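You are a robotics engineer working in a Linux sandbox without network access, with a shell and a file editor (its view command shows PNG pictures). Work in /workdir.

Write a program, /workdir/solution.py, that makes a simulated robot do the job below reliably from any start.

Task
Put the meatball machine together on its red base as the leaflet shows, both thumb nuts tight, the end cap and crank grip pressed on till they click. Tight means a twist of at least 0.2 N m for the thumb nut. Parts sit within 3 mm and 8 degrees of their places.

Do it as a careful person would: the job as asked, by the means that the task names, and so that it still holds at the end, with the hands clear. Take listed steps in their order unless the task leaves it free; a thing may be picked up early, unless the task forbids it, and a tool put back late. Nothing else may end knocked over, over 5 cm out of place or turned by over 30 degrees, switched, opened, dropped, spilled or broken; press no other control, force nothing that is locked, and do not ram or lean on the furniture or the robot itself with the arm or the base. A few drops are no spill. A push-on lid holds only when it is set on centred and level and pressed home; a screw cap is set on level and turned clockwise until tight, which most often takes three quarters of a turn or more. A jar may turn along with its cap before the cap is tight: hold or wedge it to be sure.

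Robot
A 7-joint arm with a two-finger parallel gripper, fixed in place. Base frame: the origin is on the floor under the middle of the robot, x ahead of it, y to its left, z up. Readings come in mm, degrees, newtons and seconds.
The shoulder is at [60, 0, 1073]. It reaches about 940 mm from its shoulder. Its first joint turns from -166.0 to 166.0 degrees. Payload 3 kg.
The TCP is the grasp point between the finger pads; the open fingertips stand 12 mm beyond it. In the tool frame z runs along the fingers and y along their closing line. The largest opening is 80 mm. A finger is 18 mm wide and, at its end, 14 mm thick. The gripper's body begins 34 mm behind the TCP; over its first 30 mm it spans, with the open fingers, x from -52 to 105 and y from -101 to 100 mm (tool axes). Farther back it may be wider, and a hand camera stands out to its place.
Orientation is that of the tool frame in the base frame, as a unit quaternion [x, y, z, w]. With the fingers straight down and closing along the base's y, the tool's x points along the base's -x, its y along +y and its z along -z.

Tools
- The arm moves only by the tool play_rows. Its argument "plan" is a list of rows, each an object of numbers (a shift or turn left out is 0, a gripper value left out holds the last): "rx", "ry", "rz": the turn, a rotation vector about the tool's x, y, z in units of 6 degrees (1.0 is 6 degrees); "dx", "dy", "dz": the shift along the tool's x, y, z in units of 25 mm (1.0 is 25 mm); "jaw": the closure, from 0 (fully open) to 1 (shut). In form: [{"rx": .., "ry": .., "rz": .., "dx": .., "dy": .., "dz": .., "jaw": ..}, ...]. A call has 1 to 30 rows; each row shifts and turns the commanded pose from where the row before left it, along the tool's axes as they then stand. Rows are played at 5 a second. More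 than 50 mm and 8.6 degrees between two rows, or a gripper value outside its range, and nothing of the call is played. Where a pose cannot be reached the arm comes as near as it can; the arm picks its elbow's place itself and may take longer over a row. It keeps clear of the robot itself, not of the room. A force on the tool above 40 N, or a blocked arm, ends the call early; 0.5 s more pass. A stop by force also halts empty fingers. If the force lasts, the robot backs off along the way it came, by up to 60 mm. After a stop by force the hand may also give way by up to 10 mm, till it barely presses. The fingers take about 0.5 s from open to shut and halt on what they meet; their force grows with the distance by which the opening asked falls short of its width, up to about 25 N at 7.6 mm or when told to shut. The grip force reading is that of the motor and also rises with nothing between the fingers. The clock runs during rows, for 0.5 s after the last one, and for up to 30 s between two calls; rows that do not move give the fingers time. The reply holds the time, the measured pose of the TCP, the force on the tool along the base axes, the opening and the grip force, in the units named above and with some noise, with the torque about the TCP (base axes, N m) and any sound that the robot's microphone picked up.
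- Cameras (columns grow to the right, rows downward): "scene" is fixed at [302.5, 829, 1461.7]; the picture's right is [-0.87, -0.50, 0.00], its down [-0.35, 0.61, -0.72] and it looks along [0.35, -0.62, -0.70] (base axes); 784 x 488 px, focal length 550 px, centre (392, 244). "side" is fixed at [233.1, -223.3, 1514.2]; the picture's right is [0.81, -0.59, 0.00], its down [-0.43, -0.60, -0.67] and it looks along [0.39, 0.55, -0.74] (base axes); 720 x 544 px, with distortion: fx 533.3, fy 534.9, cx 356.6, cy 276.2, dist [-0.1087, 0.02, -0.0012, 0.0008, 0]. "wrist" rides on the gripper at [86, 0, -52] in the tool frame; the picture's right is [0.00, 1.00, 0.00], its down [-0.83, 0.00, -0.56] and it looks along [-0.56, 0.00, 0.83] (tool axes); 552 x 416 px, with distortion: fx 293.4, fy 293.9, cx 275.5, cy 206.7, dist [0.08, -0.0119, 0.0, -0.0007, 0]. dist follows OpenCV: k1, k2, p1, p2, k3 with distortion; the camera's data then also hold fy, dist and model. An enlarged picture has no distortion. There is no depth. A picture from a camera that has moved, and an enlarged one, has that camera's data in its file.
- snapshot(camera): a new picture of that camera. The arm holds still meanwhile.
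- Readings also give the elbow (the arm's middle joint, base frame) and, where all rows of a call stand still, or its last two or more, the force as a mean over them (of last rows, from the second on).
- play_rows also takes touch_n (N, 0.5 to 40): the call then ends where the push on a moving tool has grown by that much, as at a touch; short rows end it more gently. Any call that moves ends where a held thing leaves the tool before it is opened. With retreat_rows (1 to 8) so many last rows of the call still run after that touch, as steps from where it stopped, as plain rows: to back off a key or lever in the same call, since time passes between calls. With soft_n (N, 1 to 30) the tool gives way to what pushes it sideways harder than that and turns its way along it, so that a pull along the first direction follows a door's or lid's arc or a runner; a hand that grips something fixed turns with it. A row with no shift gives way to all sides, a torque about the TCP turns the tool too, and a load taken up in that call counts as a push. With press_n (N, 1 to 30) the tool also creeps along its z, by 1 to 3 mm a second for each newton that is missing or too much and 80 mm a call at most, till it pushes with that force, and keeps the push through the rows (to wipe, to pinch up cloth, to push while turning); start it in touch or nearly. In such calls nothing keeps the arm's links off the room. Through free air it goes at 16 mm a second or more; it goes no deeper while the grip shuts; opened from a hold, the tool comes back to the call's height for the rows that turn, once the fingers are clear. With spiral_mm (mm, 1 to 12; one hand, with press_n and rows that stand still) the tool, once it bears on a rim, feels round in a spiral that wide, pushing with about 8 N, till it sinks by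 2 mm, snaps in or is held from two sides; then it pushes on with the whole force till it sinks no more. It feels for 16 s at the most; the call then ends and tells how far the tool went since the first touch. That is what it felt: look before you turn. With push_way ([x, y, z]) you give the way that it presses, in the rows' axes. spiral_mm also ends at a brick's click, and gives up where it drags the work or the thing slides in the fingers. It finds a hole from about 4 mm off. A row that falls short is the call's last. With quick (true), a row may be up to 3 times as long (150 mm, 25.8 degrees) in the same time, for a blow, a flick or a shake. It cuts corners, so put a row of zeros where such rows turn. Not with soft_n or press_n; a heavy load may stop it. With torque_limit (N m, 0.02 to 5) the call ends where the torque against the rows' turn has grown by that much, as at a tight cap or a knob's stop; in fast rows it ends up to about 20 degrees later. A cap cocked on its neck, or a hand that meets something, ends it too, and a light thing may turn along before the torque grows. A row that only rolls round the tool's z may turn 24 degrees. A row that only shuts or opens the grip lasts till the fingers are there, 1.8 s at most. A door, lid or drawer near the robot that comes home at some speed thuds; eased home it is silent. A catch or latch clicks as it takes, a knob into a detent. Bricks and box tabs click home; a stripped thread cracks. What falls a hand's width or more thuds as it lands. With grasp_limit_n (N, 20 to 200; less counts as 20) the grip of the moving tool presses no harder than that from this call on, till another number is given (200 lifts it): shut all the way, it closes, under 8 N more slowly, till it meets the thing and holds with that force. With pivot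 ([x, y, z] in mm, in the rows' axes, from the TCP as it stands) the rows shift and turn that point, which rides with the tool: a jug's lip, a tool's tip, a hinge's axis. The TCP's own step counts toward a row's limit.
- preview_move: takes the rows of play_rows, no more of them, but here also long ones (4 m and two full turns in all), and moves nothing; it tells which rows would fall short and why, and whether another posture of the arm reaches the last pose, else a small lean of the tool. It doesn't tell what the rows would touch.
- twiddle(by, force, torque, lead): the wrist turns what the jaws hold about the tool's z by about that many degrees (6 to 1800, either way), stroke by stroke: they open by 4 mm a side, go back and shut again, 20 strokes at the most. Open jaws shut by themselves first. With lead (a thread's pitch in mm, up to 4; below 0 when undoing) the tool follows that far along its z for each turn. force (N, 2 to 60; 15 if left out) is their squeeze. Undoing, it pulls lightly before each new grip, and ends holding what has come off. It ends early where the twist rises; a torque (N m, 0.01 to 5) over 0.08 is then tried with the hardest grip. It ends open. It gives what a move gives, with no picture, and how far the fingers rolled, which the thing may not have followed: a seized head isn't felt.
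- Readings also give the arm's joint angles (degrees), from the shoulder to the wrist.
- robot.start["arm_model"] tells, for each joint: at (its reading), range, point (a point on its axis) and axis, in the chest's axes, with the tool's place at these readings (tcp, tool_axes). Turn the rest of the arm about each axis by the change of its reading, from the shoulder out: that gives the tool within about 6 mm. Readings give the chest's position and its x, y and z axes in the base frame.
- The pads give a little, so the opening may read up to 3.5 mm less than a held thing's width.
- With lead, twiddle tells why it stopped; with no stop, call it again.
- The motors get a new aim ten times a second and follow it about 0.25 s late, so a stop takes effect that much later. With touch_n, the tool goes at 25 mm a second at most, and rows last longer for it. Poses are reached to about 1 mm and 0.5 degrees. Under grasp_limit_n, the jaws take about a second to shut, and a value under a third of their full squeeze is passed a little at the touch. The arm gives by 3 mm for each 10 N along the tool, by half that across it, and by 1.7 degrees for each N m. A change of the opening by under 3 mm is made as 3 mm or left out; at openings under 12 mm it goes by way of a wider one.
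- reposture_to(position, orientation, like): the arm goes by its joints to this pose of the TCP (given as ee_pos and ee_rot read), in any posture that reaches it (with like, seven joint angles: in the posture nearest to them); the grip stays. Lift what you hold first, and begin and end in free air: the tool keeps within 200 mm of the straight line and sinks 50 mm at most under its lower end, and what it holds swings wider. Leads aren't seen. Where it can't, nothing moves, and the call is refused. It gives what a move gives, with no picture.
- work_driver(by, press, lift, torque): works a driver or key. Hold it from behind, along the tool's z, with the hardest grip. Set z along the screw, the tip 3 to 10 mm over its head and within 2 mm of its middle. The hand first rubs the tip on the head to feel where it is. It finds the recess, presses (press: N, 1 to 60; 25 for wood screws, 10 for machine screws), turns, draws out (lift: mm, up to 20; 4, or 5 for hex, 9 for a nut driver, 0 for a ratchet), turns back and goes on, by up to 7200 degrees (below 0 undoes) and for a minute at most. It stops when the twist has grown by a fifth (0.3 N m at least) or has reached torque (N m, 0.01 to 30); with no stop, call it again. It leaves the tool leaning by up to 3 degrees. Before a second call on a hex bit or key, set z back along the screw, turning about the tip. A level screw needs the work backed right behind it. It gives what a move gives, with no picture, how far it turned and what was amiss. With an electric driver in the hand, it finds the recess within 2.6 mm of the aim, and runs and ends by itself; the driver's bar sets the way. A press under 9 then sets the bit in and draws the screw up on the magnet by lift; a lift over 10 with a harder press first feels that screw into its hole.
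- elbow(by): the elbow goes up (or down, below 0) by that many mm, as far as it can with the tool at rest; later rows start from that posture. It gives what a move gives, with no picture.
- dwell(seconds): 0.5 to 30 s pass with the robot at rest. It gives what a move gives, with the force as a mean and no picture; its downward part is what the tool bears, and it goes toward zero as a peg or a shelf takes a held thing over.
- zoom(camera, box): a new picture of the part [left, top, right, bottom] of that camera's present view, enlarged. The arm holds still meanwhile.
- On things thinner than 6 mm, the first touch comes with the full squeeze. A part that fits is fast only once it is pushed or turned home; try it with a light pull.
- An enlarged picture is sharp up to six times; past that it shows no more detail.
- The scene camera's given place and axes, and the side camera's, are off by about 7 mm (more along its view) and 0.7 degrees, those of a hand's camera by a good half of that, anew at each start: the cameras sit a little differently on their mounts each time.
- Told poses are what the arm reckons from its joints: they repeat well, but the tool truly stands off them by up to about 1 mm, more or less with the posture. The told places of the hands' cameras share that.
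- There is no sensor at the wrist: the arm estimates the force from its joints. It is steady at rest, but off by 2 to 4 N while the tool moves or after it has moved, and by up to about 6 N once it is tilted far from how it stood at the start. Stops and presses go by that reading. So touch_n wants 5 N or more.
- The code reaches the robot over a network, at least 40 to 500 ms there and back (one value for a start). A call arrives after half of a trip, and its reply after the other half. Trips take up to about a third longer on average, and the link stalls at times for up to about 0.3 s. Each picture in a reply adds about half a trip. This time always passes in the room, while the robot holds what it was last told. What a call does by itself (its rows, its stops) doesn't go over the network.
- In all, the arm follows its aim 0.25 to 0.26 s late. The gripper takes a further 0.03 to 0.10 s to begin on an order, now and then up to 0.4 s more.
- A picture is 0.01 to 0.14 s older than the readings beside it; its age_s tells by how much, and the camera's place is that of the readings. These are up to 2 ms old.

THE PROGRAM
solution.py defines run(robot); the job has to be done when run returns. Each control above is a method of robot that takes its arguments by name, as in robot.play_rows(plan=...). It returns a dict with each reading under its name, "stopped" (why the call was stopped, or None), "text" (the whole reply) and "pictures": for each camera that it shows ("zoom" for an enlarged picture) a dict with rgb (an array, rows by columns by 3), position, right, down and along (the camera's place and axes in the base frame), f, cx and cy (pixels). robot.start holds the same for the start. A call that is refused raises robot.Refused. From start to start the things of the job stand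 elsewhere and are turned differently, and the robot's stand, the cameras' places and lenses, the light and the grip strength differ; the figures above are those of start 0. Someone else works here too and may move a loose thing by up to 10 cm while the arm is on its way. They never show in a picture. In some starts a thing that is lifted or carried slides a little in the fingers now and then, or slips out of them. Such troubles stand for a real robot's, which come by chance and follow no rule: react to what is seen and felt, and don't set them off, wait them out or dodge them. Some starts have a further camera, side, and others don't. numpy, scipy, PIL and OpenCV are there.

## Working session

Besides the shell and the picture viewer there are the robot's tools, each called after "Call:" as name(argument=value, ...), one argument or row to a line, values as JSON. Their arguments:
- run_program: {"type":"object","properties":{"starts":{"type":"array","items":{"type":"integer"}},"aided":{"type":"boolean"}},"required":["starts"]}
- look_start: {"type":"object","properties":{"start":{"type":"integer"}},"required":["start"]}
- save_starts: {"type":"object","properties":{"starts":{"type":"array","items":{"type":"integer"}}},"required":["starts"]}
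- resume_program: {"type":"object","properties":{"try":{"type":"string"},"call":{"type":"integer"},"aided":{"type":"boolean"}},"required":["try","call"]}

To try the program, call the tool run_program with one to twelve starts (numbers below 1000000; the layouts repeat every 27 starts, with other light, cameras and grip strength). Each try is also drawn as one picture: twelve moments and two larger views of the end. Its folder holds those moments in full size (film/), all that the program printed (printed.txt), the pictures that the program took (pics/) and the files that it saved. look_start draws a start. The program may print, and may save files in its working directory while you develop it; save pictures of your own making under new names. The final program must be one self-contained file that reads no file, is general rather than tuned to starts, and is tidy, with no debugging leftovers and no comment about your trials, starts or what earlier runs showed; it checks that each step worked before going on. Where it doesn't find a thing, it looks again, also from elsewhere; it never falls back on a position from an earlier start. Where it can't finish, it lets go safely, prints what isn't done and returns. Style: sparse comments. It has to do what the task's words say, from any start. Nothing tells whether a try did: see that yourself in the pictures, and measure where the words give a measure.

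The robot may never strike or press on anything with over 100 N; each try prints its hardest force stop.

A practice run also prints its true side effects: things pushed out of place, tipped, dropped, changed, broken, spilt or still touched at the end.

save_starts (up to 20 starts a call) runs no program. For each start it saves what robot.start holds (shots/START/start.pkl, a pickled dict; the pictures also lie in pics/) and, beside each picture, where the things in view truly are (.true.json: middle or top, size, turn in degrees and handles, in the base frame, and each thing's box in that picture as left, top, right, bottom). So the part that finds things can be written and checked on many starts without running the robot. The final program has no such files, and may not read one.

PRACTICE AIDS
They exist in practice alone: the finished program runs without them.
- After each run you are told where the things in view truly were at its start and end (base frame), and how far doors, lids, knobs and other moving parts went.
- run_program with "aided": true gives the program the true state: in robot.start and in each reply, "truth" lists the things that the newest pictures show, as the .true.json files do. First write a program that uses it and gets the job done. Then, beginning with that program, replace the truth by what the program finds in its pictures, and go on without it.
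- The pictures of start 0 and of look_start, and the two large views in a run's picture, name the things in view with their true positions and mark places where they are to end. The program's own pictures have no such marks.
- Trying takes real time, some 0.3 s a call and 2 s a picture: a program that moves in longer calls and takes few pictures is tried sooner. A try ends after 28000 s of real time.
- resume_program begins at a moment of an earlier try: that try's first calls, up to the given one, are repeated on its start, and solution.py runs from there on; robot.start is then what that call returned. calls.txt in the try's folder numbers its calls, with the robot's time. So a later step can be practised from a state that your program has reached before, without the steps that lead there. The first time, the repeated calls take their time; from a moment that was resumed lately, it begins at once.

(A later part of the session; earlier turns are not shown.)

```bash
cd /workdir; cat dev/d_log.py; cat dev/mk.sh; echo; tail -60 runs/009_start5/log.txt | cut -c1-220
```

```text
# ======== development wrapper
import pickle, time, os, traceback, glob
np.set_printoptions(precision=1, suppress=True, linewidth=200)
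class Dev: n = 0; calls = 0; job = None; t0 = time.time(); truth = {}; pend = []; logf = None; quiet = False
def log(*a):
    Dev.logf = Dev.logf or open('log.txt', 'w')
    print('[%d %.0fs/%.0f]' % (Dev.calls, Dev.job.arm.reading['t'], time.time() - Dev.t0), *a, file=Dev.logf, flush=True)
def rel(T):
    T = inv(Dev.job.world.base) @ T
    return '(%.1f %.1f %.1f | %.1f %.1f yaw %.0f)' % (*T[:3, 3], *np.degrees(np.arcsin(np.clip(T[:2, 2], -1, 1))), heading(T))
def vs_truth(name, T):
    ts = [t for t in Dev.truth.get(kind_of(name), [])]
    if not ts: return ''
    m = apply(T, shape_of(name).middle); t = min(ts, key=lambda t: np.linalg.norm(m - t['centre']))
    return 'err %s tilt %s' % (Dev.job.world.base[:3, :3].T @ (m - t['centre']), t['tilt'])
def flush():
    job = Dev.job
    for v, meta in Dev.pend:
        w = job.world
        items = [(shape_of(n), T) for n, T in w.poses.items()] + [(BASE, w.base)]
        held = [(shape_of(job.arm.held[0]), meta['tool'] @ job.arm.held[1])] if job.arm.held else []
        bl, v.blockers = v.blockers, v.blockers[:1]
        S = 2; im = cv2.resize(v.rgb, None, fx=S, fy=S, interpolation=cv2.INTER_CUBIC)
        for k, (sh, T) in enumerate(items + held):
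            if v.inside(v.project(apply(T, sh.skin()[::30]))[0]).any():
                for u in v.outline(sh, T, 1.5, [x for j, x in enumerate(items + held) if j != k])[1]:
                    cv2.circle(im, tuple(np.round((u * S + .5) * 4).astype(int).tolist()), 4, (0, 255, 0) if k < len(items) else (255, 0, 255), -1, cv2.LINE_AA, 2)
        v.blockers = bl
        cv2.imwrite('v%03d.jpg' % meta['n'], cv2.resize(im, None, fx=1 / S, fy=1 / S, interpolation=cv2.INTER_AREA)[..., ::-1], [1, 88])
        meta.update(poses=dict(w.poses), fitted=list(w.fitted), base=w.base, held=job.arm.held, fix=job.arm.mount.fix)
        pickle.dump(meta, open('v%03d.pkl' % meta['n'], 'wb'))
    Dev.pend = []
_call, _picture = Arm.call, Arm.picture
def call(self, control, **a):
    if control != 'zoom' and Dev.job.world is not None: flush()
    r = _call(self, control, **a); Dev.calls += 1
    if r.get('truth'):
        for k in {t['name'] for t in r['truth']}: Dev.truth[k] = [t for t in r['truth'] if t['name'] == k]
    extra = {k: v for k, v in r.items() if k not in Dev.keys}
    if control not in ('zoom', 'reposture_to') or r['stopped'] or extra:
        opts = {k: v for k, v in a.items() if k not in ('plan', 'position', 'orientation', 'like')}
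        log('   ', control, len(a.get('plan', ())), opts, rel(self.pose) if Dev.job.world else '', 'F', np.array(r.get('ft_force', ())), 'w', r.get('width'), r['stopped'] or '', extra or '')
    if control in ('twiddle',) or 'press_n' in a or 'sound' in r.get('text', ''): log('      TEXT', ' / '.join(l for l in r['text'].split('\n') if not l.startswith(('ee_', 'joint', 'elbow', 'chest', 'ft_force', 't:'))))
    return r
def picture(self, points, tiles=1):
    v = _picture(self, points, tiles); Dev.n += 1
    Dev.pend.append((v, dict(n=Dev.n, tag='', png=cv2.imencode('.png', v.rgb)[1], told=v.told, focal=v.focal, centre=v.centre, tool=self.pose, width=self.width, q=self.q, truth=dict(Dev.truth))))
    log('    picture v%03d' % Dev.n, 'f %.0f' % v.focal[0])
    return v
Arm.call, Arm.picture = call, picture
def wrap_(cls, name, before=None, after=None):
    f = getattr(cls, name)
    def g(self, *a, **k):
        if before: before(self, *a, **k)
        try: r = f(self, *a, **k)
        except Trouble as t:
            log('  TROUBLE in', name, t); raise
        if after: after(self, r, *a, **k)
        return r
    setattr(cls, name, g)
def save_state(job, name):
    pickle.dump(dict(t=job.arm.reading['t'], base=job.world.base, poses=job.world.poses, fitted=job.world.fitted, clutter=job.world.clutter, fix=job.arm.mount.fix,
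                     aim=job.arm.aim, shut_in=job.shut_in, start={k: v for k, v in job.start.items()}), open('state%04d.pkl' % Dev.calls, 'wb'))
    log('ADVANCE', name)
wrap_(Job, 'advance', save_state)
wrap_(Job, 'take', lambda j, p: log('  TAKE', p.name, 'final' if p.final else 'aside', 'cost %.1f w %.1f open %d tau %.0f' % (p.cost, p.grip.width, p.pick.opening, angle(p.grip.pose[:3, 2], -EZ)), rel(j.world.poses[p.name]), 'q', p.pick.posture.round()))
wrap_(Scout, 'resting', after=lambda s, r, name, *a: log('  resting %.2f' % r[0], rel(r[1]), vs_truth(name, r[1])))
_quality = quality
def quality(*a):
    Dev.q.append(_quality(*a)); return Dev.q[-1]
Dev.q = []
def pre_hold(j, v): Dev.hold = j.arm.held[1]; Dev.q = []
def post_hold(j, r, v):
    d = j.arm.held[1] @ inv(Dev.hold); m = shape_of(j.arm.held[0]).middle
    log('  hold q', np.array(Dev.q) * 100, 'moved', apply(j.arm.held[1], m) - apply(Dev.hold, m), 'rot', np.degrees(rotvec(d)), rel(j.carried()), vs_truth(j.arm.held[0], j.carried()))
wrap_(Job, 'check_hold', pre_hold, post_hold)
wrap_(Job, 'gates', after=lambda j, r, *a: log('  gates', *[rel(g) for g in r]))
wrap_(Job, 'lower', after=lambda j, r, *a: log('  LOWER short %.1f' % r, rel(j.carried())))
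wrap_(Job, 'bring', after=lambda j, r, *a: log('  brought, stand %.1f open %d' % (r[1].cost, r[1].opening), rel(r[1].tool), 'q', j.arm.q.round()))
wrap_(Job, 'inspect', lambda j, n: Dev.q.clear(), lambda j, r, n: log('  INSPECT', n, np.array(Dev.q) * 100, rel(j.world.poses[n]) if n in j.world.poses else '', vs_truth(n, j.world.poses[n]) if n in j.world.poses else '',
      [t['centre'] for t in Dev.truth.get(kind_of(n), [])]))
wrap_(Scout, 'set_up', after=lambda s, r, st: log('SET UP', s.world.base[:3, 3], heading(s.world.base), 'missing', [n for n in STEPS if n not in s.world.poses]))
def run(robot):
    Dev.keys = set(robot.start) | {'stopped', 'text', 'pictures', 'truth'}
    try:
        if robot.start['t'] > 0:
            files = sorted(glob.glob('/workdir/runs/*/state*.pkl'), key=os.path.getmtime, reverse=True)
            f, S = next((f, S) for f in files for S in [pickle.load(open(f, 'rb'))] if abs(S['t'] - robot.start['t']) < 0.3 and np.linalg.norm(S['aim'][:3, 3] - robot.start['ee_pos']) < 3)
            now, robot.start = robot.start, S['start']
            Dev.keys |= set(S['start'])
            job = Dev.job = Job(robot); job.arm.reading = {**S['start'], **now}; job.arm.aim = S['aim']; job.arm.mount.fix = S['fix']
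            w = job.arm.world = World(S['base']); w.poses, w.fitted, w.clutter, job.shut_in = S['poses'], S['fitted'], S['clutter'], S['shut_in']
            Dev.calls = int(f[-8:-4]); log('RESUMED', f)
            job.assemble()
        else:
            job = Dev.job = Job(robot)
            job.run()
    except Exception:
        log(traceback.format_exc()); print(traceback.format_exc()[-600:])
    flush(); print('fitted', len(Dev.job.world.fitted), 'real %.0f s' % (time.time() - Dev.t0))
#!/bin/bash
cd /workdir/dev; cat p[0-9]*.py "$@" > ../solution.py; python3 -m py_compile ../solution.py && wc -l ../solution.py

[141 255s/412]   hold q [55.8 55.7] moved [-0.1 -0.   0.1] rot [-0.1  0.  -0. ] (0.2 -0.3 86.2 | 0.3 0.1 yaw -165) err [-0.2  1.   0.3] tilt 0
[141 255s/412]   gates (-0.0 0.2 79.3 | -0.0 0.0 yaw -165)
[142 257s/415]     play_rows 1 {'touch_n': 8} (1.2 -0.9 109.6 | -0.1 -0.3 yaw 15) F [-0.3 -1.5  0. ] w 55.9  {"joints allow a turn about the tool's z of": [230.0, -170.0]}
[143 258s/417]     play_rows 1 {} (-0.2 -0.4 109.8 | -0.1 -0.3 yaw 15) F [ 1.9 -2.3 -1.4] w 55.9  {"joints allow a turn about the tool's z of": [230.0, -170.0]}
[144 259s/419]     play_rows 1 {} (1.3 -1.3 110.7 | -0.3 0.1 yaw 15) F [ 1.5 -1.6 -0.2] w 55.9  {"joints allow a turn about the tool's z of": [230.0, -170.0]}
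[145 260s/422]     play_rows 1 {} (0.8 -0.1 109.6 | -0.1 -0.3 yaw 15) F [ 0.8 -1.8  0.1] w 55.9  {"joints allow a turn about the tool's z of": [230.0, -170.0]}
[146 260s/423]     zoom 0 {'camera': 'wrist', 'box': [57, 127, 441, 416]} (0.8 -0.1 109.6 | -0.1 -0.3 yaw 15) F [] w None  {'1.49 times; it has an f, cx and cy of its own': ''}
[146 260s/423]     picture v032 f 436
[146 260s/423]   hold q [59. 59.] moved [-0.1  0.2 -0.3] rot [-0.1 -0.1 -0. ] (0.2 0.4 86.0 | -0.1 0.3 yaw -165) err [-0.3  0.7  0.2] tilt 0
[146 260s/423]   gates (-0.1 0.1 79.4 | -0.0 0.0 yaw -165)
[147 263s/428]     play_rows 6 {'touch_n': 8} (0.1 -0.3 98.3 | -0.1 -0.3 yaw 15) F [ 0.1 -1.9  0.5] w 55.9  {"joints allow a turn about the tool's z of": [230.0, -170.0]}
[148 265s/436]     play_rows 8 {'touch_n': 8} (-0.0 -0.1 92.1 | -0.2 -0.1 yaw 15) F [-0.2 -1.8  2. ] w 55.9 stopped in row 7: the force on the tool changed by as much as was asked; the commanded pose now lies on the row'
[148 265s/436]   LOWER short 5.2 (-0.7 0.5 68.6 | 0.0 0.1 yaw -165)
[149 267s/442]     play_rows 4 {'touch_n': 15} (0.1 -0.5 109.9 | -0.2 -0.1 yaw 15) F [ 0.5 -0.5 -2.1] w 55.9  {"joints allow a turn about the tool's z of": [230.0, -170.0]}
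[150 267s/444]     zoom 0 {'camera': 'wrist', 'box': [0, 0, 552, 416]} (0.1 -0.5 109.9 | -0.2 -0.1 yaw 15) F [] w None  {'1.04 times; it has an f, cx and cy of its own': ''}
[150 267s/444]     picture v033 f 305
[150 267s/444]   hold q [55.6 55.6] moved [0.3 0.  0.6] rot [0.1 0.  0. ] (-0.3 0.2 85.8 | 0.0 -0.1 yaw -165) err [ 0.2  0.4 -0.1] tilt 0
[150 267s/444]   gates (0.1 0.3 79.2 | -0.0 0.0 yaw -165)
[151 269s/447]     play_rows 1 {'touch_n': 8} (0.1 -0.9 110.4 | -0.2 -0.1 yaw 15) F [-0.8 -1.1 -2.3] w 55.9  {"joints allow a turn about the tool's z of": [230.0, -170.0]}
[152 270s/449]     play_rows 1 {} (1.1 -0.1 110.2 | -0.2 -0.1 yaw 15) F [ 0.  -0.6 -0.9] w 55.9  {"joints allow a turn about the tool's z of": [230.0, -170.0]}
[153 271s/451]     play_rows 1 {} (1.0 -0.2 110.2 | -0.1 -0.3 yaw 15) F [-0.5  0.  -1.2] w 55.9  {"joints allow a turn about the tool's z of": [230.0, -170.0]}
[154 272s/453]     play_rows 1 {} (-0.1 -0.9 110.1 | -0.1 -0.3 yaw 15) F [ 0.  -0.5 -2.3] w 55.9  {"joints allow a turn about the tool's z of": [230.0, -170.0]}
[155 272s/454]     zoom 0 {'camera': 'wrist', 'box': [53, 123, 441, 416]} (-0.1 -0.9 110.1 | -0.1 -0.3 yaw 15) F [] w None  {'1.47 times; it has an f, cx and cy of its own': ''}
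[155 272s/454]     picture v034 f 430
[155 272s/454]   hold q [57.3 57.3] moved [-0.2 -0.1 -0.5] rot [-0.1 -0.1  0. ] (-0.7 -0.3 86.4 | -0.0 0.3 yaw -165) err [-0.2  1.  -0.4] tilt 0
[155 272s/454]   gates (0.0 0.1 79.2 | -0.0 0.0 yaw -165)
[156 274s/457]     play_rows 1 {'touch_n': 8} (-0.0 -0.8 110.1 | -0.1 -0.3 yaw 15) F [ 0.1 -0.5 -2.3] w 55.9  {"joints allow a turn about the tool's z of": [230.0, -170.0]}
[157 275s/459]     play_rows 1 {} (1.0 -0.6 110.0 | -0.3 0.1 yaw 15) F [ 1.2 -0.2 -0.3] w 55.9  {"joints allow a turn about the tool's z of": [230.0, -170.0]}
[158 275s/460]     zoom 0 {'camera': 'wrist', 'box': [56, 126, 441, 416]} (1.0 -0.6 110.0 | -0.3 0.1 yaw 15) F [] w None  {'1.48 times; it has an f, cx and cy of its own': ''}
[158 275s/460]     picture v035 f 435
[158 275s/460]   hold q [56.5 56.5] moved [ 0.1 -0.  -0.1] rot [0.  0.1 0. ] (0.4 0.3 86.4 | 0.1 -0.2 yaw -165) err [-0.   0.4 -0.4] tilt 0
[158 275s/461]   gates (0.0 0.0 79.2 | -0.0 0.0 yaw -165)
[159 278s/465]     play_rows 6 {'touch_n': 8} (0.5 -0.6 98.9 | -0.3 0.1 yaw 15) F [-0.5 -1.   0.3] w 55.9  {"joints allow a turn about the tool's z of": [230.0, -170.0]}
[160 280s/471]     play_rows 8 {'touch_n': 8} (0.7 -1.0 92.1 | -0.3 0.1 yaw 15) F [-0.3 -0.8  2.4] w 55.9 stopped in row 7: the force on the tool changed by as much as was asked; the commanded pose now lies on the row's 
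[160 280s/471]   LOWER short 5.4 (0.1 -0.1 68.6 | 0.1 -0.2 yaw -165)
[161 282s/475]     play_rows 4 {'touch_n': 15} (0.9 -1.0 108.8 | -0.3 0.1 yaw 15) F [ 0.  -1.  -1.3] w 55.9  {"joints allow a turn about the tool's z of": [230.0, -170.0]}
[162 282s/476]     zoom 0 {'camera': 'wrist', 'box': [0, 0, 552, 416]} (0.9 -1.0 108.8 | -0.3 0.1 yaw 15) F [] w None  {'1.04 times; it has an f, cx and cy of its own': ''}
[162 282s/476]     picture v036 f 305
[162 282s/476]   hold q [55.5 55.4] moved [ 0.3 -0.1  0.1] rot [0.  0.1 0. ] (0.5 0.0 85.3 | 0.1 -0.3 yaw -165) err [ 0.1  1.2 -0.6] tilt 0
[162 282s/476]   TROUBLE in advance the nozzle didn't go in
[162 282s/476] Traceback (most recent call last):
  File "solution.py", line 1941, in run
    job.run()
    ~~~~~~~^^
  File "solution.py", line 1839, in run
    self.assemble()
    ~~~~~~~~~~~~~^^
  File "solution.py", line 1834, in assemble
    self.advance(name)
    ~~~~~~~~~~~~^^^^^^
  File "solution.py", line 1899, in g
    try: r = f(self, *a, **k)
             ~^^^^^^^^^^^^^^^
  File "solution.py", line 1829, in advance
    (self.put_in if plan.final else self.lay_down)(plan.goal)
    ~~~~~~~~~~~~~~~~~~~~~~~~~~~~~~~~~~~~~~~~~~~~~~^^^^^^^^^^^
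  File "solution.py", line 1787, in put_in
    raise Trouble(f"the {kind_of(name)} didn't go in")
<run_path>.Trouble: the nozzle didn't go in
```

```bash
cd /workdir; sed -e 's/{"joints allow[^}]*}//; s/{.[0-9.]* times[^}]*}//' runs/009_start5/log.txt | grep -v ' zoom 0' | head -150 | cut -c1-200
```

```text
[5 4s/10]     picture v001 f 583
[10 10s/17]     picture v002 f 576
[15 14s/23]     picture v003 f 576
[20 18s/29]     picture v004 f 603
[25 24s/35]     picture v005 f 696
[30 28s/41]     picture v006 f 570
[35 38s/56]     picture v007 f 646
[40 43s/63]     picture v008 f 643
[45 48s/68]     picture v009 f 661
[50 53s/74]     picture v010 f 724
[50 53s/117] SET UP [575.1 260.4 750.1] -89.99904843094302 missing []
[50 53s/124] ADVANCE catch cup
[50 53s/124]   TAKE catch cup final cost 0.8 w 55.5 open 70 tau 0 (-128.9 -213.5 -4.7 | 0.2 -12.9 yaw -70) q [  72.   11.  -18.  146.  -24.   18. -152.]
[51 86s/146]     play_rows 1 {} (-18.9 -16.3 262.2 | 11.4 -25.3 yaw -63) F [-0.1 -2.4  0.1] w 69.9  {'mean force': [-0.04, -2.45, 0.04], "joints allow a turn about the tool's z of": [120.0, -220.0]}
[54 92s/152]     picture v011 f 648
[54 92s/152]   resting 0.55 (-129.1 -213.1 -5.0 | 0.1 -13.6 yaw -70) err [-0.5  0.  -0. ] tilt 14
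[55 96s/155]     play_rows 11 {'touch_n': 8} (-129.5 -226.1 51.1 | -0.2 13.6 yaw 140) F [-1.  -1.2  1.3] w 69.9  
[56 96s/155]     picture v012 f 495
[56 96s/155]   resting 0.57 (-129.2 -213.1 -5.1 | 0.1 -13.6 yaw -70) err [-0.6  0.  -0.2] tilt 14
[57 98s/157]     play_rows 2 {'touch_n': 8} (-129.6 -224.8 43.0 | -0.2 13.6 yaw 140) F [-0.4 -2.9  1.8] w 69.9  
[58 101s/159]     play_rows 9 {'touch_n': 8} (-128.8 -218.9 18.9 | -0.1 13.5 yaw 140) F [-0.3 -0.1  0.4] w 69.9  
[59 103s/162]     play_rows 1 {} (-129.0 -219.0 19.0 | -0.2 13.6 yaw 140) F [-0.3 -0.1  0.4] w 55.5  {'mean force': [-0.26, -0.11, 0.45], "joints allow a turn about the tool's z of": [340.0, -80.0]}
[60 106s/165]     play_rows 10 {'touch_n': 15} (-129.0 -219.2 68.4 | -0.1 13.5 yaw 140) F [-1.4 -1.   0.7] w 55.5  
[61 106s/166]     picture v013 f 407
[61 106s/166]   hold q [68.3 68.3] moved [ 0.  -0.1 -0.8] rot [ 0.1 -0.4  0. ] (-129.0 -213.5 44.3 | -0.1 -13.2 yaw -70) err [-0.5  0.7 -0.7] tilt 13
[63 115s/176]   brought, stand 0.0 open 71 (0.0 0.1 38.2 | -0.4 -0.1 yaw -150) q [ 26.  11.   1. 119.   0.  50.  86.]
[64 115s/177]     picture v014 f 314
[64 115s/177]   hold q [52.  52.3] moved [-0.   0.3  0. ] rot [-0. -0.  0.] (0.3 -0.3 203.1 | 0.0 -0.1 yaw 0) err [-0.3  0.1 -0.8] tilt 0
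[64 115s/177]   gates (-0.5 -0.4 16.2 | 0.0 0.0 yaw 0)
[65 117s/178]     play_rows 1 {'touch_n': 8} (-0.5 -1.0 227.8 | -0.4 -0.1 yaw -150) F [-1.4  0.1 -1. ] w 55.5  
[66 124s/187]     play_rows 30 {'touch_n': 8} (-0.8 -0.7 78.4 | -0.4 -0.1 yaw -150) F [-0.3 -0.5  0.6] w 55.5  
[67 126s/189]     play_rows 6 {'touch_n': 8} (-1.1 -1.4 47.6 | -0.4 -0.1 yaw -150) F [-0.5 -1.3  0.3] w 55.5  
[68 127s/190]     play_rows 1 {} (0.0 -1.1 48.5 | -0.5 -0.0 yaw -150) F [-0.8 -1.3  0.5] w 55.5  
[69 128s/191]     play_rows 1 {} (-0.4 -0.2 48.3 | -0.2 -0.5 yaw -150) F [-1.7  0.   0.3] w 55.5  
[70 129s/193]     play_rows 1 {} (-0.4 -0.2 48.1 | -0.5 -0.0 yaw -150) F [-0.9  0.5 -0.7] w 55.5  
[71 129s/194]     picture v015 f 383
[71 129s/194]   hold q [64.4 64.3] moved [-0.2 -0.1 -0. ] rot [ 0.  -0.1  0. ] (-0.3 -0.0 23.3 | 0.1 -0.1 yaw -0) err [ 0.3  0.1 -0.5] tilt 0
[71 129s/194]   gates (-0.1 -0.3 16.3 | 0.0 0.0 yaw 0)
[72 132s/198]     play_rows 7 {'touch_n': 8} (-0.7 -0.4 40.1 | -0.3 -0.0 yaw -150) F [-0.8 -1.1  1. ] w 55.5 stopped in row 7: the force on the tool changed by as much as was asked; the commanded pose
[72 132s/198]   LOWER short 2.0 (-0.6 -0.2 15.3 | -0.1 -0.2 yaw -0)
[73 133s/201]     play_rows 1 {} (-0.7 -0.3 40.1 | -0.4 0.1 yaw -150) F [-0.6 -1.   0.7] w 71.4  {'mean force': [-0.6, -1.0, 0.73], "joints allow a turn about the tool's z of": [70.0, -330.0]}
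[74 140s/208]     play_rows 30 {'touch_n': 8} (0.7 -0.8 189.5 | -0.4 -0.1 yaw -150) F [ 0.6 -1.6 -1.5] w 71.4  
[75 142s/210]     play_rows 8 {'touch_n': 8} (0.7 -0.3 230.2 | -0.4 0.1 yaw -150) F [-0.8 -2.6 -1. ] w 71.4  
[76 142s/211]     picture v016 f 573
[76 142s/211]   INSPECT catch cup [56.2] (-0.5 0.1 14.8 | -0.4 -0.1 yaw -0) err [-0.1  0.2 -1. ] tilt 0 [[575.0, 261.0, 783.0]]
[76 142s/211] ADVANCE carrier plate
[76 142s/212]   TAKE carrier plate final cost 2.3 w 8.5 open 16 tau 0 (-0.1 -107.1 12.1 | 0.1 -0.2 yaw -0) q [ 34.   9.  -0. 144.  -0.  26. -56.]
[77 145s/214]     play_rows 1 {} (0.6 -0.3 230.1 | -0.4 0.1 yaw -150) F [ 0.8 -2.3 -0.8] w 16.0  {'mean force': [0.4, -2.14, -0.93], "joints allow a turn about the tool's z of": [30.0, -300.0]}
[80 151s/220]     picture v017 f 414
[80 151s/221]   resting 0.74 (-0.2 -106.3 10.7 | 0.0 -0.1 yaw -0) err [-0.7  0.8 -1. ] tilt 0
[81 155s/224]     play_rows 11 {'touch_n': 8} (-0.4 -129.6 53.3 | -0.0 0.1 yaw 0) F [ 0.2 -2.   1.6] w 16.0  
[82 155s/224]     picture v018 f 325
[82 155s/224]   resting 0.75 (-0.1 -106.4 10.7 | 0.0 -0.1 yaw -0) err [-0.5  0.7 -1. ] tilt 0
[83 157s/226]     play_rows 2 {'touch_n': 8} (0.5 -128.5 44.7 | -0.0 0.1 yaw 0) F [ 1.5 -1.2  1.1] w 16.0  
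[84 158s/227]     play_rows 1 {} (-0.3 -129.4 44.9 | -0.0 0.1 yaw -0) F [ 0.1 -1.3  1.4] w 16.0  
[85 159s/228]     play_rows 1 {} (-0.3 -129.6 46.4 | -0.0 0.1 yaw -0) F [-0.6 -1.3 -1. ] w 16.0  
[86 160s/229]     play_rows 1 {} (0.0 -129.7 44.8 | -0.0 0.1 yaw 0) F [-0.8 -1.2  0.1] w 16.0  
[87 162s/232]     play_rows 8 {'touch_n': 8} (-0.5 -129.1 20.9 | -0.0 0.1 yaw 0) F [-0.2 -1.1  2.9] w 16.0  
[88 164s/235]     play_rows 1 {} (-0.4 -129.2 21.0 | -0.0 0.1 yaw 0) F [-0.1 -1.5  3.2] w 7.6  {'mean force': [-0.13, -1.38, 3.21], "joints allow a turn about the tool's z of": [220.0, -200.0]}
[89 166s/241]     play_rows 10 {'touch_n': 15} (-0.1 -129.2 71.6 | -0.0 0.1 yaw 0) F [ 1.1 -1.4 -3.6] w 7.6  
[90 166s/242]     picture v019 f 305
[90 166s/242]   hold q [67.2 67.4] moved [-0.  -0.8 -0.4] rot [-0.1  0.2 -0.8] (-0.3 -105.6 61.3 | -0.1 -0.0 yaw 1) err [-0.7  0.6 -0.4] tilt 0
[93 175s/256]   brought, stand 1.9 open 23 (0.3 23.6 81.9 | 0.2 -0.1 yaw 179) q [ 43.  16. -18. 115.   6.  50. 112.]
[94 175s/257]     picture v020 f 305
[94 175s/257]   hold q [59.9 59.8] moved [ 1.3  0.7 -0.6] rot [-0.2 -0.2 -0.1] (-1.4 0.8 203.4 | -0.2 -0.4 yaw -180) err [ 0.   0.2 -0.4] tilt 0
[94 175s/257]   gates (-0.6 -0.0 189.0 | -0.0 -0.0 yaw 180)
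[95 177s/260]     play_rows 2 {'touch_n': 8} (1.0 23.0 205.5 | -0.0 -0.2 yaw 179) F [ 0.1 -1.9 -1. ] w 7.6  
[96 177s/261]     picture v021 f 305
[96 177s/261]   hold q [61.3 61.3] moved [ 0.4 -0.1 -0.2] rot [-0.2 -0.   0. ] (-1.0 0.1 196.0 | -0.0 -0.2 yaw 180) err [-0.5  0.4  0.2] tilt 0
[96 177s/261]   gates (-0.4 -0.2 189.1 | -0.0 -0.0 yaw 180)
[97 180s/265]     play_rows 6 {'touch_n': 8} (1.5 22.8 194.2 | 0.0 -0.3 yaw 179) F [ 0.7 -1.3  1.5] w 7.6  
[98 186s/280]     play_rows 27 {'touch_n': 8} (1.5 22.3 86.2 | -0.0 -0.2 yaw 179) F [ 1.8 -0.7 -0.5] w 7.6  
[99 188s/286]     play_rows 5 {'touch_n': 8} (1.8 22.5 81.0 | -0.0 -0.2 yaw 179) F [-0.8 -1.6  2. ] w 7.6 stopped in row 5: the force on the tool changed by as much as was asked; the commanded pose no
[99 188s/286]   LOWER short -0.1 (-0.2 -0.5 71.5 | -0.0 -0.2 yaw 180)
[100 190s/289]     play_rows 1 {} (2.0 21.5 81.1 | -0.0 -0.2 yaw 179) F [-0.1 -2.   0.8] w 22.8  {'mean force': [-0.3, -1.84, 1.09], "joints allow a turn about the tool's z of": [40.0, -360.0]}
[101 196s/295]     play_rows 27 {'touch_n': 8} (1.4 20.3 213.6 | -0.0 -0.2 yaw 179) F [ 0.6 -0.9 -1. ] w 22.8  
[102 196s/296]     picture v022 f 426
[102 196s/296]   INSPECT carrier plate [65.9] (0.0 -0.2 71.6 | 0.1 0.1 yaw 180) err [-0.4  1.  -0.2] tilt 0 [[574.0, 260.0, 826.0]]
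[102 196s/296] ADVANCE nozzle
[102 196s/297]   TAKE nozzle final cost 1.6 w 56.0 open 70 tau 0 (-229.8 -145.0 2.2 | 0.0 -0.0 yaw 90) q [ 53.  28.   0. 113.   0.  39.  53.]
[103 199s/300]     play_rows 1 {} (1.4 20.3 213.5 | -0.0 -0.2 yaw 179) F [ 0.6 -0.9 -1.1] w 70.3  {'mean force': [0.61, -0.88, -1.11], "joints allow a turn about the tool's z of": [10.0, -330.0]}
[106 203s/305]     picture v023 f 810
[106 203s/305]   resting 0.67 (-229.8 -144.9 1.7 | 0.0 -0.1 yaw 90) err [-0.2  0.2 -0.1] tilt 0
[107 206s/308]     play_rows 11 {'touch_n': 8} (-229.4 -145.3 56.7 | -0.0 0.1 yaw -90) F [-1.2 -0.2  1.1] w 70.3  
[108 206s/309]     picture v024 f 600
[108 206s/309]   resting 0.66 (-229.8 -144.9 1.6 | 0.0 -0.1 yaw 90) err [-0.2  0.2 -0.2] tilt 0
[109 208s/311]     play_rows 2 {'touch_n': 8} (-229.7 -145.3 49.0 | -0.0 0.1 yaw -90) F [-0.3 -2.2  1.9] w 70.3  
[110 211s/313]     play_rows 8 {'touch_n': 8} (-229.5 -145.1 25.3 | -0.0 0.1 yaw -90) F [ 0.1 -1.6  0.7] w 70.3  
[111 213s/319]     play_rows 1 {} (-229.6 -145.0 25.3 | -0.0 0.1 yaw -90) F [-0.7 -2.6  4.7] w 55.9  {'mean force': [-0.05, -1.76, 2.42], "joints allow a turn about the tool's z of": [100.0, -300.0]}
[112 216s/326]     play_rows 11 {'touch_n': 15} (-229.4 -145.2 75.1 | -0.0 0.1 yaw -90) F [-0.4 -1.2 -0.8] w 55.9  
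[113 216s/327]     picture v025 f 409
[113 216s/328]   hold q [55.5 55.6] moved [-0.2  0.4 -0.1] rot [ 0.   0.2 -0. ] (-229.8 -145.1 51.7 | -0.0 0.1 yaw 90) err [-0.3  0.2 -0.1] tilt 0
[115 222s/339]   brought, stand 0.8 open 71 (0.1 0.4 87.0 | -0.2 -0.1 yaw 15) q [ 24.  11.   3. 119.  -1.  50. -77.]
[116 222s/340]     picture v026 f 342
[116 222s/340]   hold q [55.7 55.7] moved [-0.1 -1.   0.3] rot [ 0.1 -0.1  0. ] (-0.2 1.1 202.9 | -0.2 -0.1 yaw -165) err [0.2 0.5 0. ] tilt 0
[116 222s/340]   gates (0.1 0.3 79.2 | -0.0 0.0 yaw -165)
[117 224s/343]     play_rows 1 {'touch_n': 8} (0.5 -0.6 226.3 | 0.1 0.0 yaw 15) F [ 0.7 -0.6 -0.1] w 55.9  
[118 230s/353]     play_rows 24 {'touch_n': 8} (0.2 -0.5 108.9 | 0.1 0.0 yaw 15) F [ 1.2 -1.1  2.3] w 55.9  
[119 230s/355]     play_rows 1 {} (0.2 -0.5 109.1 | 0.1 0.0 yaw 15) F [ 1.  -0.2  2.2] w 55.9  
[120 232s/357]     play_rows 1 {} (1.0 -0.3 110.4 | -0.4 -0.2 yaw 15) F [ 0.3  0.1 -1.3] w 55.9  
[121 233s/359]     play_rows 1 {} (1.0 -0.3 110.3 | -0.4 -0.2 yaw 15) F [ 0.4  0.  -1.3] w 55.9  
[122 233s/360]     picture v027 f 433
[122 233s/360]   hold q [55.5 55.6] moved [-0.  -0.3 -0.3] rot [-0. -0.  0.] (0.3 0.4 86.9 | 0.3 0.1 yaw -165) err [-0.1  0.7  0.1] tilt 0
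[122 233s/361]   gates (-0.1 0.1 79.3 | -0.0 0.0 yaw -165)
[123 234s/363]     play_rows 1 {'touch_n': 8} (-0.1 -0.6 109.1 | -0.4 -0.2 yaw 15) F [ 0.1 -0.4 -0.4] w 55.9  
[124 236s/366]     play_rows 1 {} (1.0 -0.3 110.2 | -0.0 -0.1 yaw 15) F [ 0.1 -2.8 -0.3] w 55.9  
[125 237s/368]     play_rows 1 {} (0.9 -0.4 109.9 | -0.0 -0.1 yaw 15) F [ 1.8 -2.1 -1.1] w 55.9  
[126 238s/370]     play_rows 1 {} (-0.4 -1.4 109.2 | -0.0 -0.1 yaw 15) F [ 0.2 -2.5 -0.5] w 55.9  
[127 238s/371]     picture v028 f 432
[127 238s/371]   hold q [57. 57.] moved [ 0.5 -0.1  0.3] rot [0.  0.1 0. ] (-0.5 -0.4 85.6 | -0.1 -0.0 yaw -165) err [ 0.   0.8 -0.2] tilt 0
[127 238s/371]   gates (-0.1 -0.0 79.3 | -0.0 0.0 yaw -165)
[128 240s/374]     play_rows 1 {'touch_n': 8} (-0.3 -1.2 109.5 | -0.0 -0.1 yaw 15) F [ 0.1 -2.5 -0.6] w 55.9  
[129 241s/376]     play_rows 1 {} (-0.0 -0.8 110.5 | -0.0 -0.1 yaw 15) F [-0.8 -1.5 -0.7] w 55.9  
[130 242s/378]     play_rows 1 {} (-0.0 -1.3 109.1 | -0.5 -0.3 yaw 15) F [-0.7 -0.9 -0.1] w 55.9  
[131 243s/380]     play_rows 1 {} (0.2 -0.9 110.6 | 0.1 0.0 yaw 15) F [-0.6 -1.8  0. ] w 55.9  
[132 243s/381]     picture v029 f 433
[132 243s/381]   hold q [56.5 56.5] moved [-0.7  0.4  0.2] rot [-0.  -0.1 -0. ] (-0.4 -0.5 86.8 | -0.2 -0.1 yaw -165) err [ 0.1  0.7 -0.1] tilt 0
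[132 243s/381]   gates (-0.0 -0.1 79.3 | -0.0 0.0 yaw -165)
[133 245s/385]     play_rows 1 {'touch_n': 8} (1.2 -0.8 110.0 | 0.1 0.0 yaw 15) F [-0.6 -1.5 -0.3] w 55.9  
[134 246s/387]     play_rows 1 {} (1.1 -0.8 110.1 | 0.1 0.0 yaw 15) F [-0.6 -1.5 -0.4] w 55.9  
[135 247s/389]     play_rows 1 {} (-0.4 -0.0 109.8 | -0.0 -0.1 yaw 15) F [ 1.3 -2.3  0.5] w 55.9  
[136 248s/391]     play_rows 1 {} (1.1 -0.8 111.0 | -0.5 -0.3 yaw 15) F [ 0.5 -1.7 -1.2] w 55.9  
[137 248s/392]     picture v030 f 433
[137 248s/392]   hold q [56.  55.9] moved [ 0.3 -0.4 -0.2] rot [0.2 0.1 0. ] (0.5 -0.0 87.4 | 0.3 0.1 yaw -165) err [ 0.1  1.2 -0.4] tilt 0
[138 251s/397]     play_rows 6 {'touch_n': 8} (1.1 -1.0 99.4 | -0.5 -0.3 yaw 15) F [-0.6 -0.7  2. ] w 55.9  
[139 253s/405]     play_rows 8 {'touch_n': 8} (0.8 -0.8 92.0 | -0.5 -0.1 yaw 15) F [ 1.4 -0.7  0.9] w 55.9 stopped in row 8: the force on the tool changed by as much as was asked; the commanded pose n
[139 253s/405]   LOWER short 5.0 (0.1 0.1 68.3 | 0.3 -0.1 yaw -165)
[140 255s/411]     play_rows 4 {'touch_n': 15} (0.9 -1.1 109.9 | -0.5 -0.3 yaw 15) F [-1.8 -1.4 -2. ] w 55.9  
[141 255s/412]     picture v031 f 305
[141 255s/412]   hold q [55.8 55.7] moved [-0.1 -0.   0.1] rot [-0.1  0.  -0. ] (0.2 -0.3 86.2 | 0.3 0.1 yaw -165) err [-0.2  1.   0.3] tilt 0
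[141 255s/412]   gates (-0.0 0.2 79.3 | -0.0 0.0 yaw -165)
[142 257s/415]     play_rows 1 {'touch_n': 8} (1.2 -0.9 109.6 | -0.1 -0.3 yaw 15) F [-0.3 -1.5  0. ] w 55.9  
[143 258s/417]     play_rows 1 {} (-0.2 -0.4 109.8 | -0.1 -0.3 yaw 15) F [ 1.9 -2.3 -1.4] w 55.9  
[144 259s/419]     play_rows 1 {} (1.3 -1.3 110.7 | -0.3 0.1 yaw 15) F [ 1.5 -1.6 -0.2] w 55.9  
[145 260s/422]     play_rows 1 {} (0.8 -0.1 109.6 | -0.1 -0.3 yaw 15) F [ 0.8 -1.8  0.1] w 55.9  
[146 260s/423]     picture v032 f 436
[146 260s/423]   hold q [59. 59.] moved [-0.1  0.2 -0.3] rot [-0.1 -0.1 -0. ] (0.2 0.4 86.0 | -0.1 0.3 yaw -165) err [-0.3  0.7  0.2] tilt 0
[146 260s/423]   gates (-0.1 0.1 79.4 | -0.0 0.0 yaw -165)
[147 263s/428]     play_rows 6 {'touch_n': 8} (0.1 -0.3 98.3 | -0.1 -0.3 yaw 15) F [ 0.1 -1.9  0.5] w 55.9  
[148 265s/436]     play_rows 8 {'touch_n': 8} (-0.0 -0.1 92.1 | -0.2 -0.1 yaw 15) F [-0.2 -1.8  2. ] w 55.9 stopped in row 7: the force on the tool changed by as much as was asked; the commanded pose 
[148 265s/436]   LOWER short 5.2 (-0.7 0.5 68.6 | 0.0 0.1 yaw -165)
[149 267s/442]     play_rows 4 {'touch_n': 15} (0.1 -0.5 109.9 | -0.2 -0.1 yaw 15) F [ 0.5 -0.5 -2.1] w 55.9  
[150 267s/444]     picture v033 f 305
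[150 267s/444]   hold q [55.6 55.6] moved [0.3 0.  0.6] rot [0.1 0.  0. ] (-0.3 0.2 85.8 | 0.0 -0.1 yaw -165) err [ 0.2  0.4 -0.1] tilt 0
[150 267s/444]   gates (0.1 0.3 79.2 | -0.0 0.0 yaw -165)
[151 269s/447]     play_rows 1 {'touch_n': 8} (0.1 -0.9 110.4 | -0.2 -0.1 yaw 15) F [-0.8 -1.1 -2.3] w 55.9  
[152 270s/449]     play_rows 1 {} (1.1 -0.1 110.2 | -0.2 -0.1 yaw 15) F [ 0.  -0.6 -0.9] w 55.9  
[153 271s/451]     play_rows 1 {} (1.0 -0.2 110.2 | -0.1 -0.3 yaw 15) F [-0.5  0.  -1.2] w 55.9  
[154 272s/453]     play_rows 1 {} (-0.1 -0.9 110.1 | -0.1 -0.3 yaw 15) F [ 0.  -0.5 -2.3] w 55.9  
[155 272s/454]     picture v034 f 430
```

View /workdir/runs/009_start5/v035.jpg

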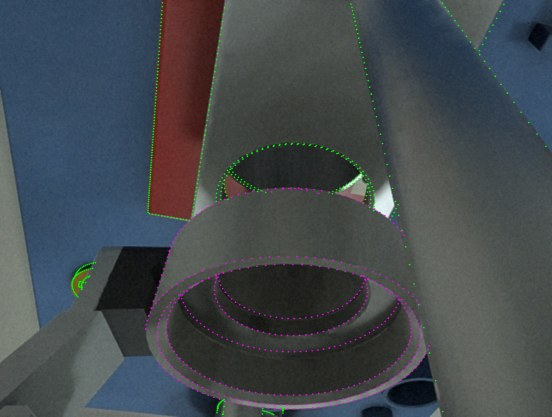

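```bash
cd /workdir; sed -e 's/{"joints allow[^}]*}//; s/{.[0-9.]* times[^}]*}//' runs/009_start9/log.txt | grep -v ' zoom 0' | tail -42 | cut -c1-250; ls runs/009_start9; tail -30 runs/009_start9/printed.txt | cut -c1-300; tail -5 runs/009_start9/calls.txt | cut -c1-300
```

```text
[59 80s/147]     play_rows 1 {} (-238.9 -216.6 44.6 | 0.1 23.8 yaw -68) F [-2.9 -3.9  0.1] w 70.0  
[60 81s/147]     play_rows 1 {} (-238.3 -215.3 44.5 | 0.1 23.4 yaw -69) F [-2.2 -3.9  0.7] w 70.0  
[61 83s/149]     play_rows 9 {'touch_n': 8} (-238.7 -206.3 22.0 | 0.1 23.4 yaw -69) F [-2.1 -3.4  0.5] w 70.0  
[62 85s/153]     play_rows 1 {} (-238.7 -206.4 22.1 | 0.1 23.4 yaw -69) F [-2.2 -3.7  0.6] w 54.1  {'mean force': [-2.19, -3.48, 0.54], "joints allow a turn about the tool's z of": [120.0, -310.0]}
[63 88s/157]     play_rows 10 {'touch_n': 15} (-238.3 -205.6 72.7 | 0.1 23.4 yaw -69) F [-1.8 -4.1  0.2] w 54.1  
[64 88s/158]     picture v013 f 401
[64 88s/158]   hold q [75.9 76.1] moved [-0.1 -0.6 -0.3] rot [ 0.6  0.2 -0. ] (-237.6 -195.3 49.7 | -0.7 -23.4 yaw -69) err [0.5 0.4 0.2] tilt 23
[65 90s/161]     reposture_to 0 {} (-231.3 -182.4 86.8 | -1.1 21.8 yaw -66) F [-0.9 -5.4 -1.1] w 0.0 the held thing left the tool; the commanded pose is now the measured one 
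[65 90s/161]   TROUBLE in bring the arm didn't get there: the held thing left the tool; the commanded pose is now the measured one
[65 90s/161]   TROUBLE in advance the arm didn't get there: the held thing left the tool; the commanded pose is now the measured one
[65 90s/161] Traceback (most recent call last):
  File "solution.py", line 1941, in run
    job.run()
    ~~~~~~~^^
  File "solution.py", line 1839, in run
    self.assemble()
    ~~~~~~~~~~~~~^^
  File "solution.py", line 1834, in assemble
    self.advance(name)
    ~~~~~~~~~~~~^^^^^^
  File "solution.py", line 1899, in g
    try: r = f(self, *a, **k)
             ~^^^^^^^^^^^^^^^
  File "solution.py", line 1829, in advance
    (self.put_in if plan.final else self.lay_down)(plan.goal)
    ~~~~~~~~~~~~~~~~~~~~~~~~~~~~~~~~~~~~~~~~~~~~~~^^^^^^^^^^^
  File "solution.py", line 1775, in put_in
    goal, stand, rise = self.bring(goal, True)
                        ~~~~~~~~~~^^^^^^^^^^^^
  File "solution.py", line 1899, in g
    try: r = f(self, *a, **k)
             ~^^^^^^^^^^^^^^^
  File "solution.py", line 1702, in bring
    self.arm.travel(stand.posture)
    ~~~~~~~~~~~~~~~^^^^^^^^^^^^^^^
  File "solution.py", line 1447, in travel
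    self.repose(via)
    ~~~~~~~~~~~^^^^^
  File "solution.py", line 1407, in repose
    raise Trouble(f"the arm didn't get there: {reply['stopped']}")
<run_path>.Trouble: the arm didn't get there: the held thing left the tool; the commanded pose is now the measured one

calls.txt
film
film.png
log.txt
pics
printed.txt
solution.py
state0050.pkl
v001.jpg
v001.pkl
v002.jpg
v002.pkl
v003.jpg
v003.pkl
v004.jpg
v004.pkl
v005.jpg
v005.pkl
v006.jpg
v006.pkl
v007.jpg
v007.pkl
v008.jpg
v008.pkl
v009.jpg
v009.pkl
v010.jpg
v010.pkl
v011.jpg
v011.pkl
v012.jpg
v012.pkl
v013.jpg
v013.pkl
ise = self.bring(goal, True)
                        ~~~~~~~~~~^^^^^^^^^^^^
  File "solution.py", line 1899, in g
    try: r = f(self, *a, **k)
             ~^^^^^^^^^^^^^^^
  File "solution.py", line 1702, in bring
    self.arm.travel(stand.posture)
    ~~~~~~~~~~~~~~~^^^^^^^^^^^^^^^
  File "solution.py", line 1447, in travel
    self.repose(via)
    ~~~~~~~~~~~^^^^^
  File "solution.py", line 1407, in repose
    raise Trouble(f"the arm didn't get there: {reply['stopped']}")
<run_path>.Trouble: the arm didn't get there: the held thing left the tool; the commanded pose is now the measured one

fitted 0 real 161 s
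61 83.4 s play_rows
62 85.0 s play_rows
63 87.6 s play_rows
64 87.7 s zoom
65 89.7 s reposture_to
```

```bash
cd /workdir; cat dev/t_plan.py; cat dev/lib.py | head -80; ls shots | head -40
```

```text
from lib import *
for s in map(int,sys.argv[1:]):
    V,P=calibrated(s); b=P[0]; w=World(b); w.poses=pickle.load(open(f'/tmp/found{s}.pkl','rb')); w.clutter=np.r_[cloth_points(b,V[:6]),leaflet_points(b,V[:6])]
    if 'feed spindle' not in w.poses: w.poses['feed spindle']=b@shift(-230,-35,0)
    K=Kinematics(pickle.load(open(f'/workdir/shots/{s}/start.pkl','rb'))); pl=Planner(w,K); o=f'{s}:'
    def show(p):
        g=p.grip.pose
        w.poses[p.name]=p.goal@p.grip.pose@inv(p.pick.tool)@w.poses[p.name]
        return f' {"" if p.final else "ASIDE-"}{p.name.split()[-1][:4]} {p.cost:.1f}/t{angle(g[:3,2],-EZ):.0f}'+('*' if p.lift[2]<49.9 else '')+(f'w{p.grip.width}' if p.grip.cost>4 else '')
    t0=time.time(); shut=pl.shut_in(); o+=str({k:round(float(v),1) for k,v in shut.items()})+'(%.0fs)'%(time.time()-t0)
    for n,(at,entry) in STEPS.items():
        t0=time.time(); goal=b@shift(at); top=max(apply(inv(b),w.cloud(w.loose())[:-len(w.clutter)])[:,2].max(),0)+12
        for m in list(shut):
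            src=pl.source(m)
            if m==n: del shut[m]
            elif pl.hardship(src)<shut[m]-2 and (p:=pl.lay_aside(src)): o+=' EARLY'+show(p); del shut[m]
        for k in range(4):
            p=pl.next_move(n)
            if not p: o+=f' [{n} NONE]'; w.poses[n]=goal; break
            o+=show(p)
            if p.final: break
        if time.time()-t0>16: o+='(%.0fs)'%(time.time()-t0)
        w.fitted.append(n)
    print(o,flush=True)
import pickle,glob,sys,time,json,os
for f in sorted(glob.glob('/workdir/dev/p[0-9]*.py')): exec(compile(open(f).read(),f,'exec'))
sys.path.insert(0,'/workdir/dev'); from mont import mont
np.set_printoptions(precision=2,suppress=True,linewidth=170)
def draw(v,items,step=1.5,col=(0,255,0)):
    S=2; im=cv2.resize(v.rgb,None,fx=S,fy=S,interpolation=cv2.INTER_CUBIC)
    for sh,T in items:
        for u in v.outline(sh,T,step)[1]: cv2.circle(im,tuple(np.round((u*S+.5)*4).astype(int).tolist()),4,col,-1,cv2.LINE_AA,2)
    return cv2.resize(im,None,fx=1/S,fy=1/S,interpolation=cv2.INTER_AREA)
def truth(s):
    T={}
    for f in glob.glob(f'/workdir/shots/{s}/pics/*.true.json'):
        for t in json.load(open(f))['things']: T[(t['name'],tuple(t['centre']))]=t
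    return list(T.values())
def true_base(s):
    c=[t for t in truth(s) if t['name']=='carrier plate'][0]
    return shift(c['centre'][0],c['centre'][1],750)@turn(EZ,c['yaw'])@shift(0,107,0)
def mkview(d,mount):
    T=d['told']
    v=View(dict(rgb=d['rgb'],right=T[:3,0],down=T[:3,1],along=T[:3,2],position=T[:3,3],f=d['focal'][0],fy=d['focal'][1],cx=d['centre'][0],cy=d['centre'][1]),mount)
    v.blockers=[(fingers(round(d['width'])),d['tool'])]; v.tag=d['tag']; v.tool=d['tool']
    return v
def survey(s):
    D=pickle.load(open(glob.glob(f'/workdir/runs/00[67]_start{s}/survey.pkl')[0],'rb'))
    m=Mount(); return D['base'],[mkview(d,m) for d in D['views']],m
def ringfit(shape,sets,slack=.5):
    """per lathe vertex: dr,dz"""
    R=[]
    for V,T in sets:
        for v in V:
            rows=v.evidence([(shape,T)],2.5)
            if len(rows)<5: continue
            st=descend(rows,rows[:,3:6],np.full(3,8.0),np.zeros(3),np.zeros(3),[.7,.5,.5])
            rows[:,7:11]-=(rows[:,3:6]@st)[:,None]
            rows[:,:3]=apply(inv(T),rows[:,:3]); rows[:,3:6]=rows[:,3:6]@T[:3,:3]; R.append(rows)
    R=np.concatenate(R)
    for so in (*shape.solids,*shape.holes):
        if isinstance(so,Lathe):
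            d=R[:,:2]-so.at[:2]; r=np.hypot(*d.T)
            for r0,z0 in so.outline:
                k=(abs(r-r0)<.01)&(abs(R[:,2]-z0)<.01)
                if k.sum()<20: continue
                J=np.c_[np.sum(d[k]/r[k,None]*R[k,3:5],1),R[k,5]]
                st=descend(R[k],J,np.full(2,1.),np.zeros(2),np.zeros(2),np.geomspace(1.2,slack*.7,20))
                print(f'  at {so.at[0]:.0f} r {r0:.1f} z {z0:.1f} -> {r0+st[0]:.2f} {z0+st[1]:.2f} n {k.sum()} agree {agreement(R[k],J@st,slack).max(1).mean():.2f}')
        elif isinstance(so,Block):
            for z0 in (so.lo[2],so.hi[2]):
                k=(abs(R[:,2]-z0)<.01)&np.all((R[:,:2]>so.lo[:2]-.01)&(R[:,:2]<so.hi[:2]+.01),1)&np.any((abs(R[:,:2]-so.lo[:2])<.01)|(abs(R[:,:2]-so.hi[:2])<.01),1)
                if k.sum()<20: continue
                J=np.c_[(abs(R[k,0]-so.lo[0])<.01)*R[k,3],(abs(R[k,0]-so.hi[0])<.01)*R[k,3],(abs(R[k,1]-so.lo[1])<.01)*R[k,4],(abs(R[k,1]-so.hi[1])<.01)*R[k,4],R[k,5]]
                st=descend(R[k],J,np.full(5,1.),np.zeros(5),np.zeros(5),np.geomspace(1.2,slack*.7,20))
                print('  block',so.lo,so.hi,'z',z0,'->',np.r_[so.lo[0],so.hi[0],so.lo[1],so.hi[1],z0]+st,k.sum(),f'{agreement(R[k],J@st,slack).max(1).mean():.2f}')
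def calibrated(s):
    b0,V,m=survey(s); P,m.fix=pickle.load(open(f'/tmp/cal{s}.pkl','rb')); return V,P
0
1
10
11
12
13
2
3
4
5
6
7
8
9
```

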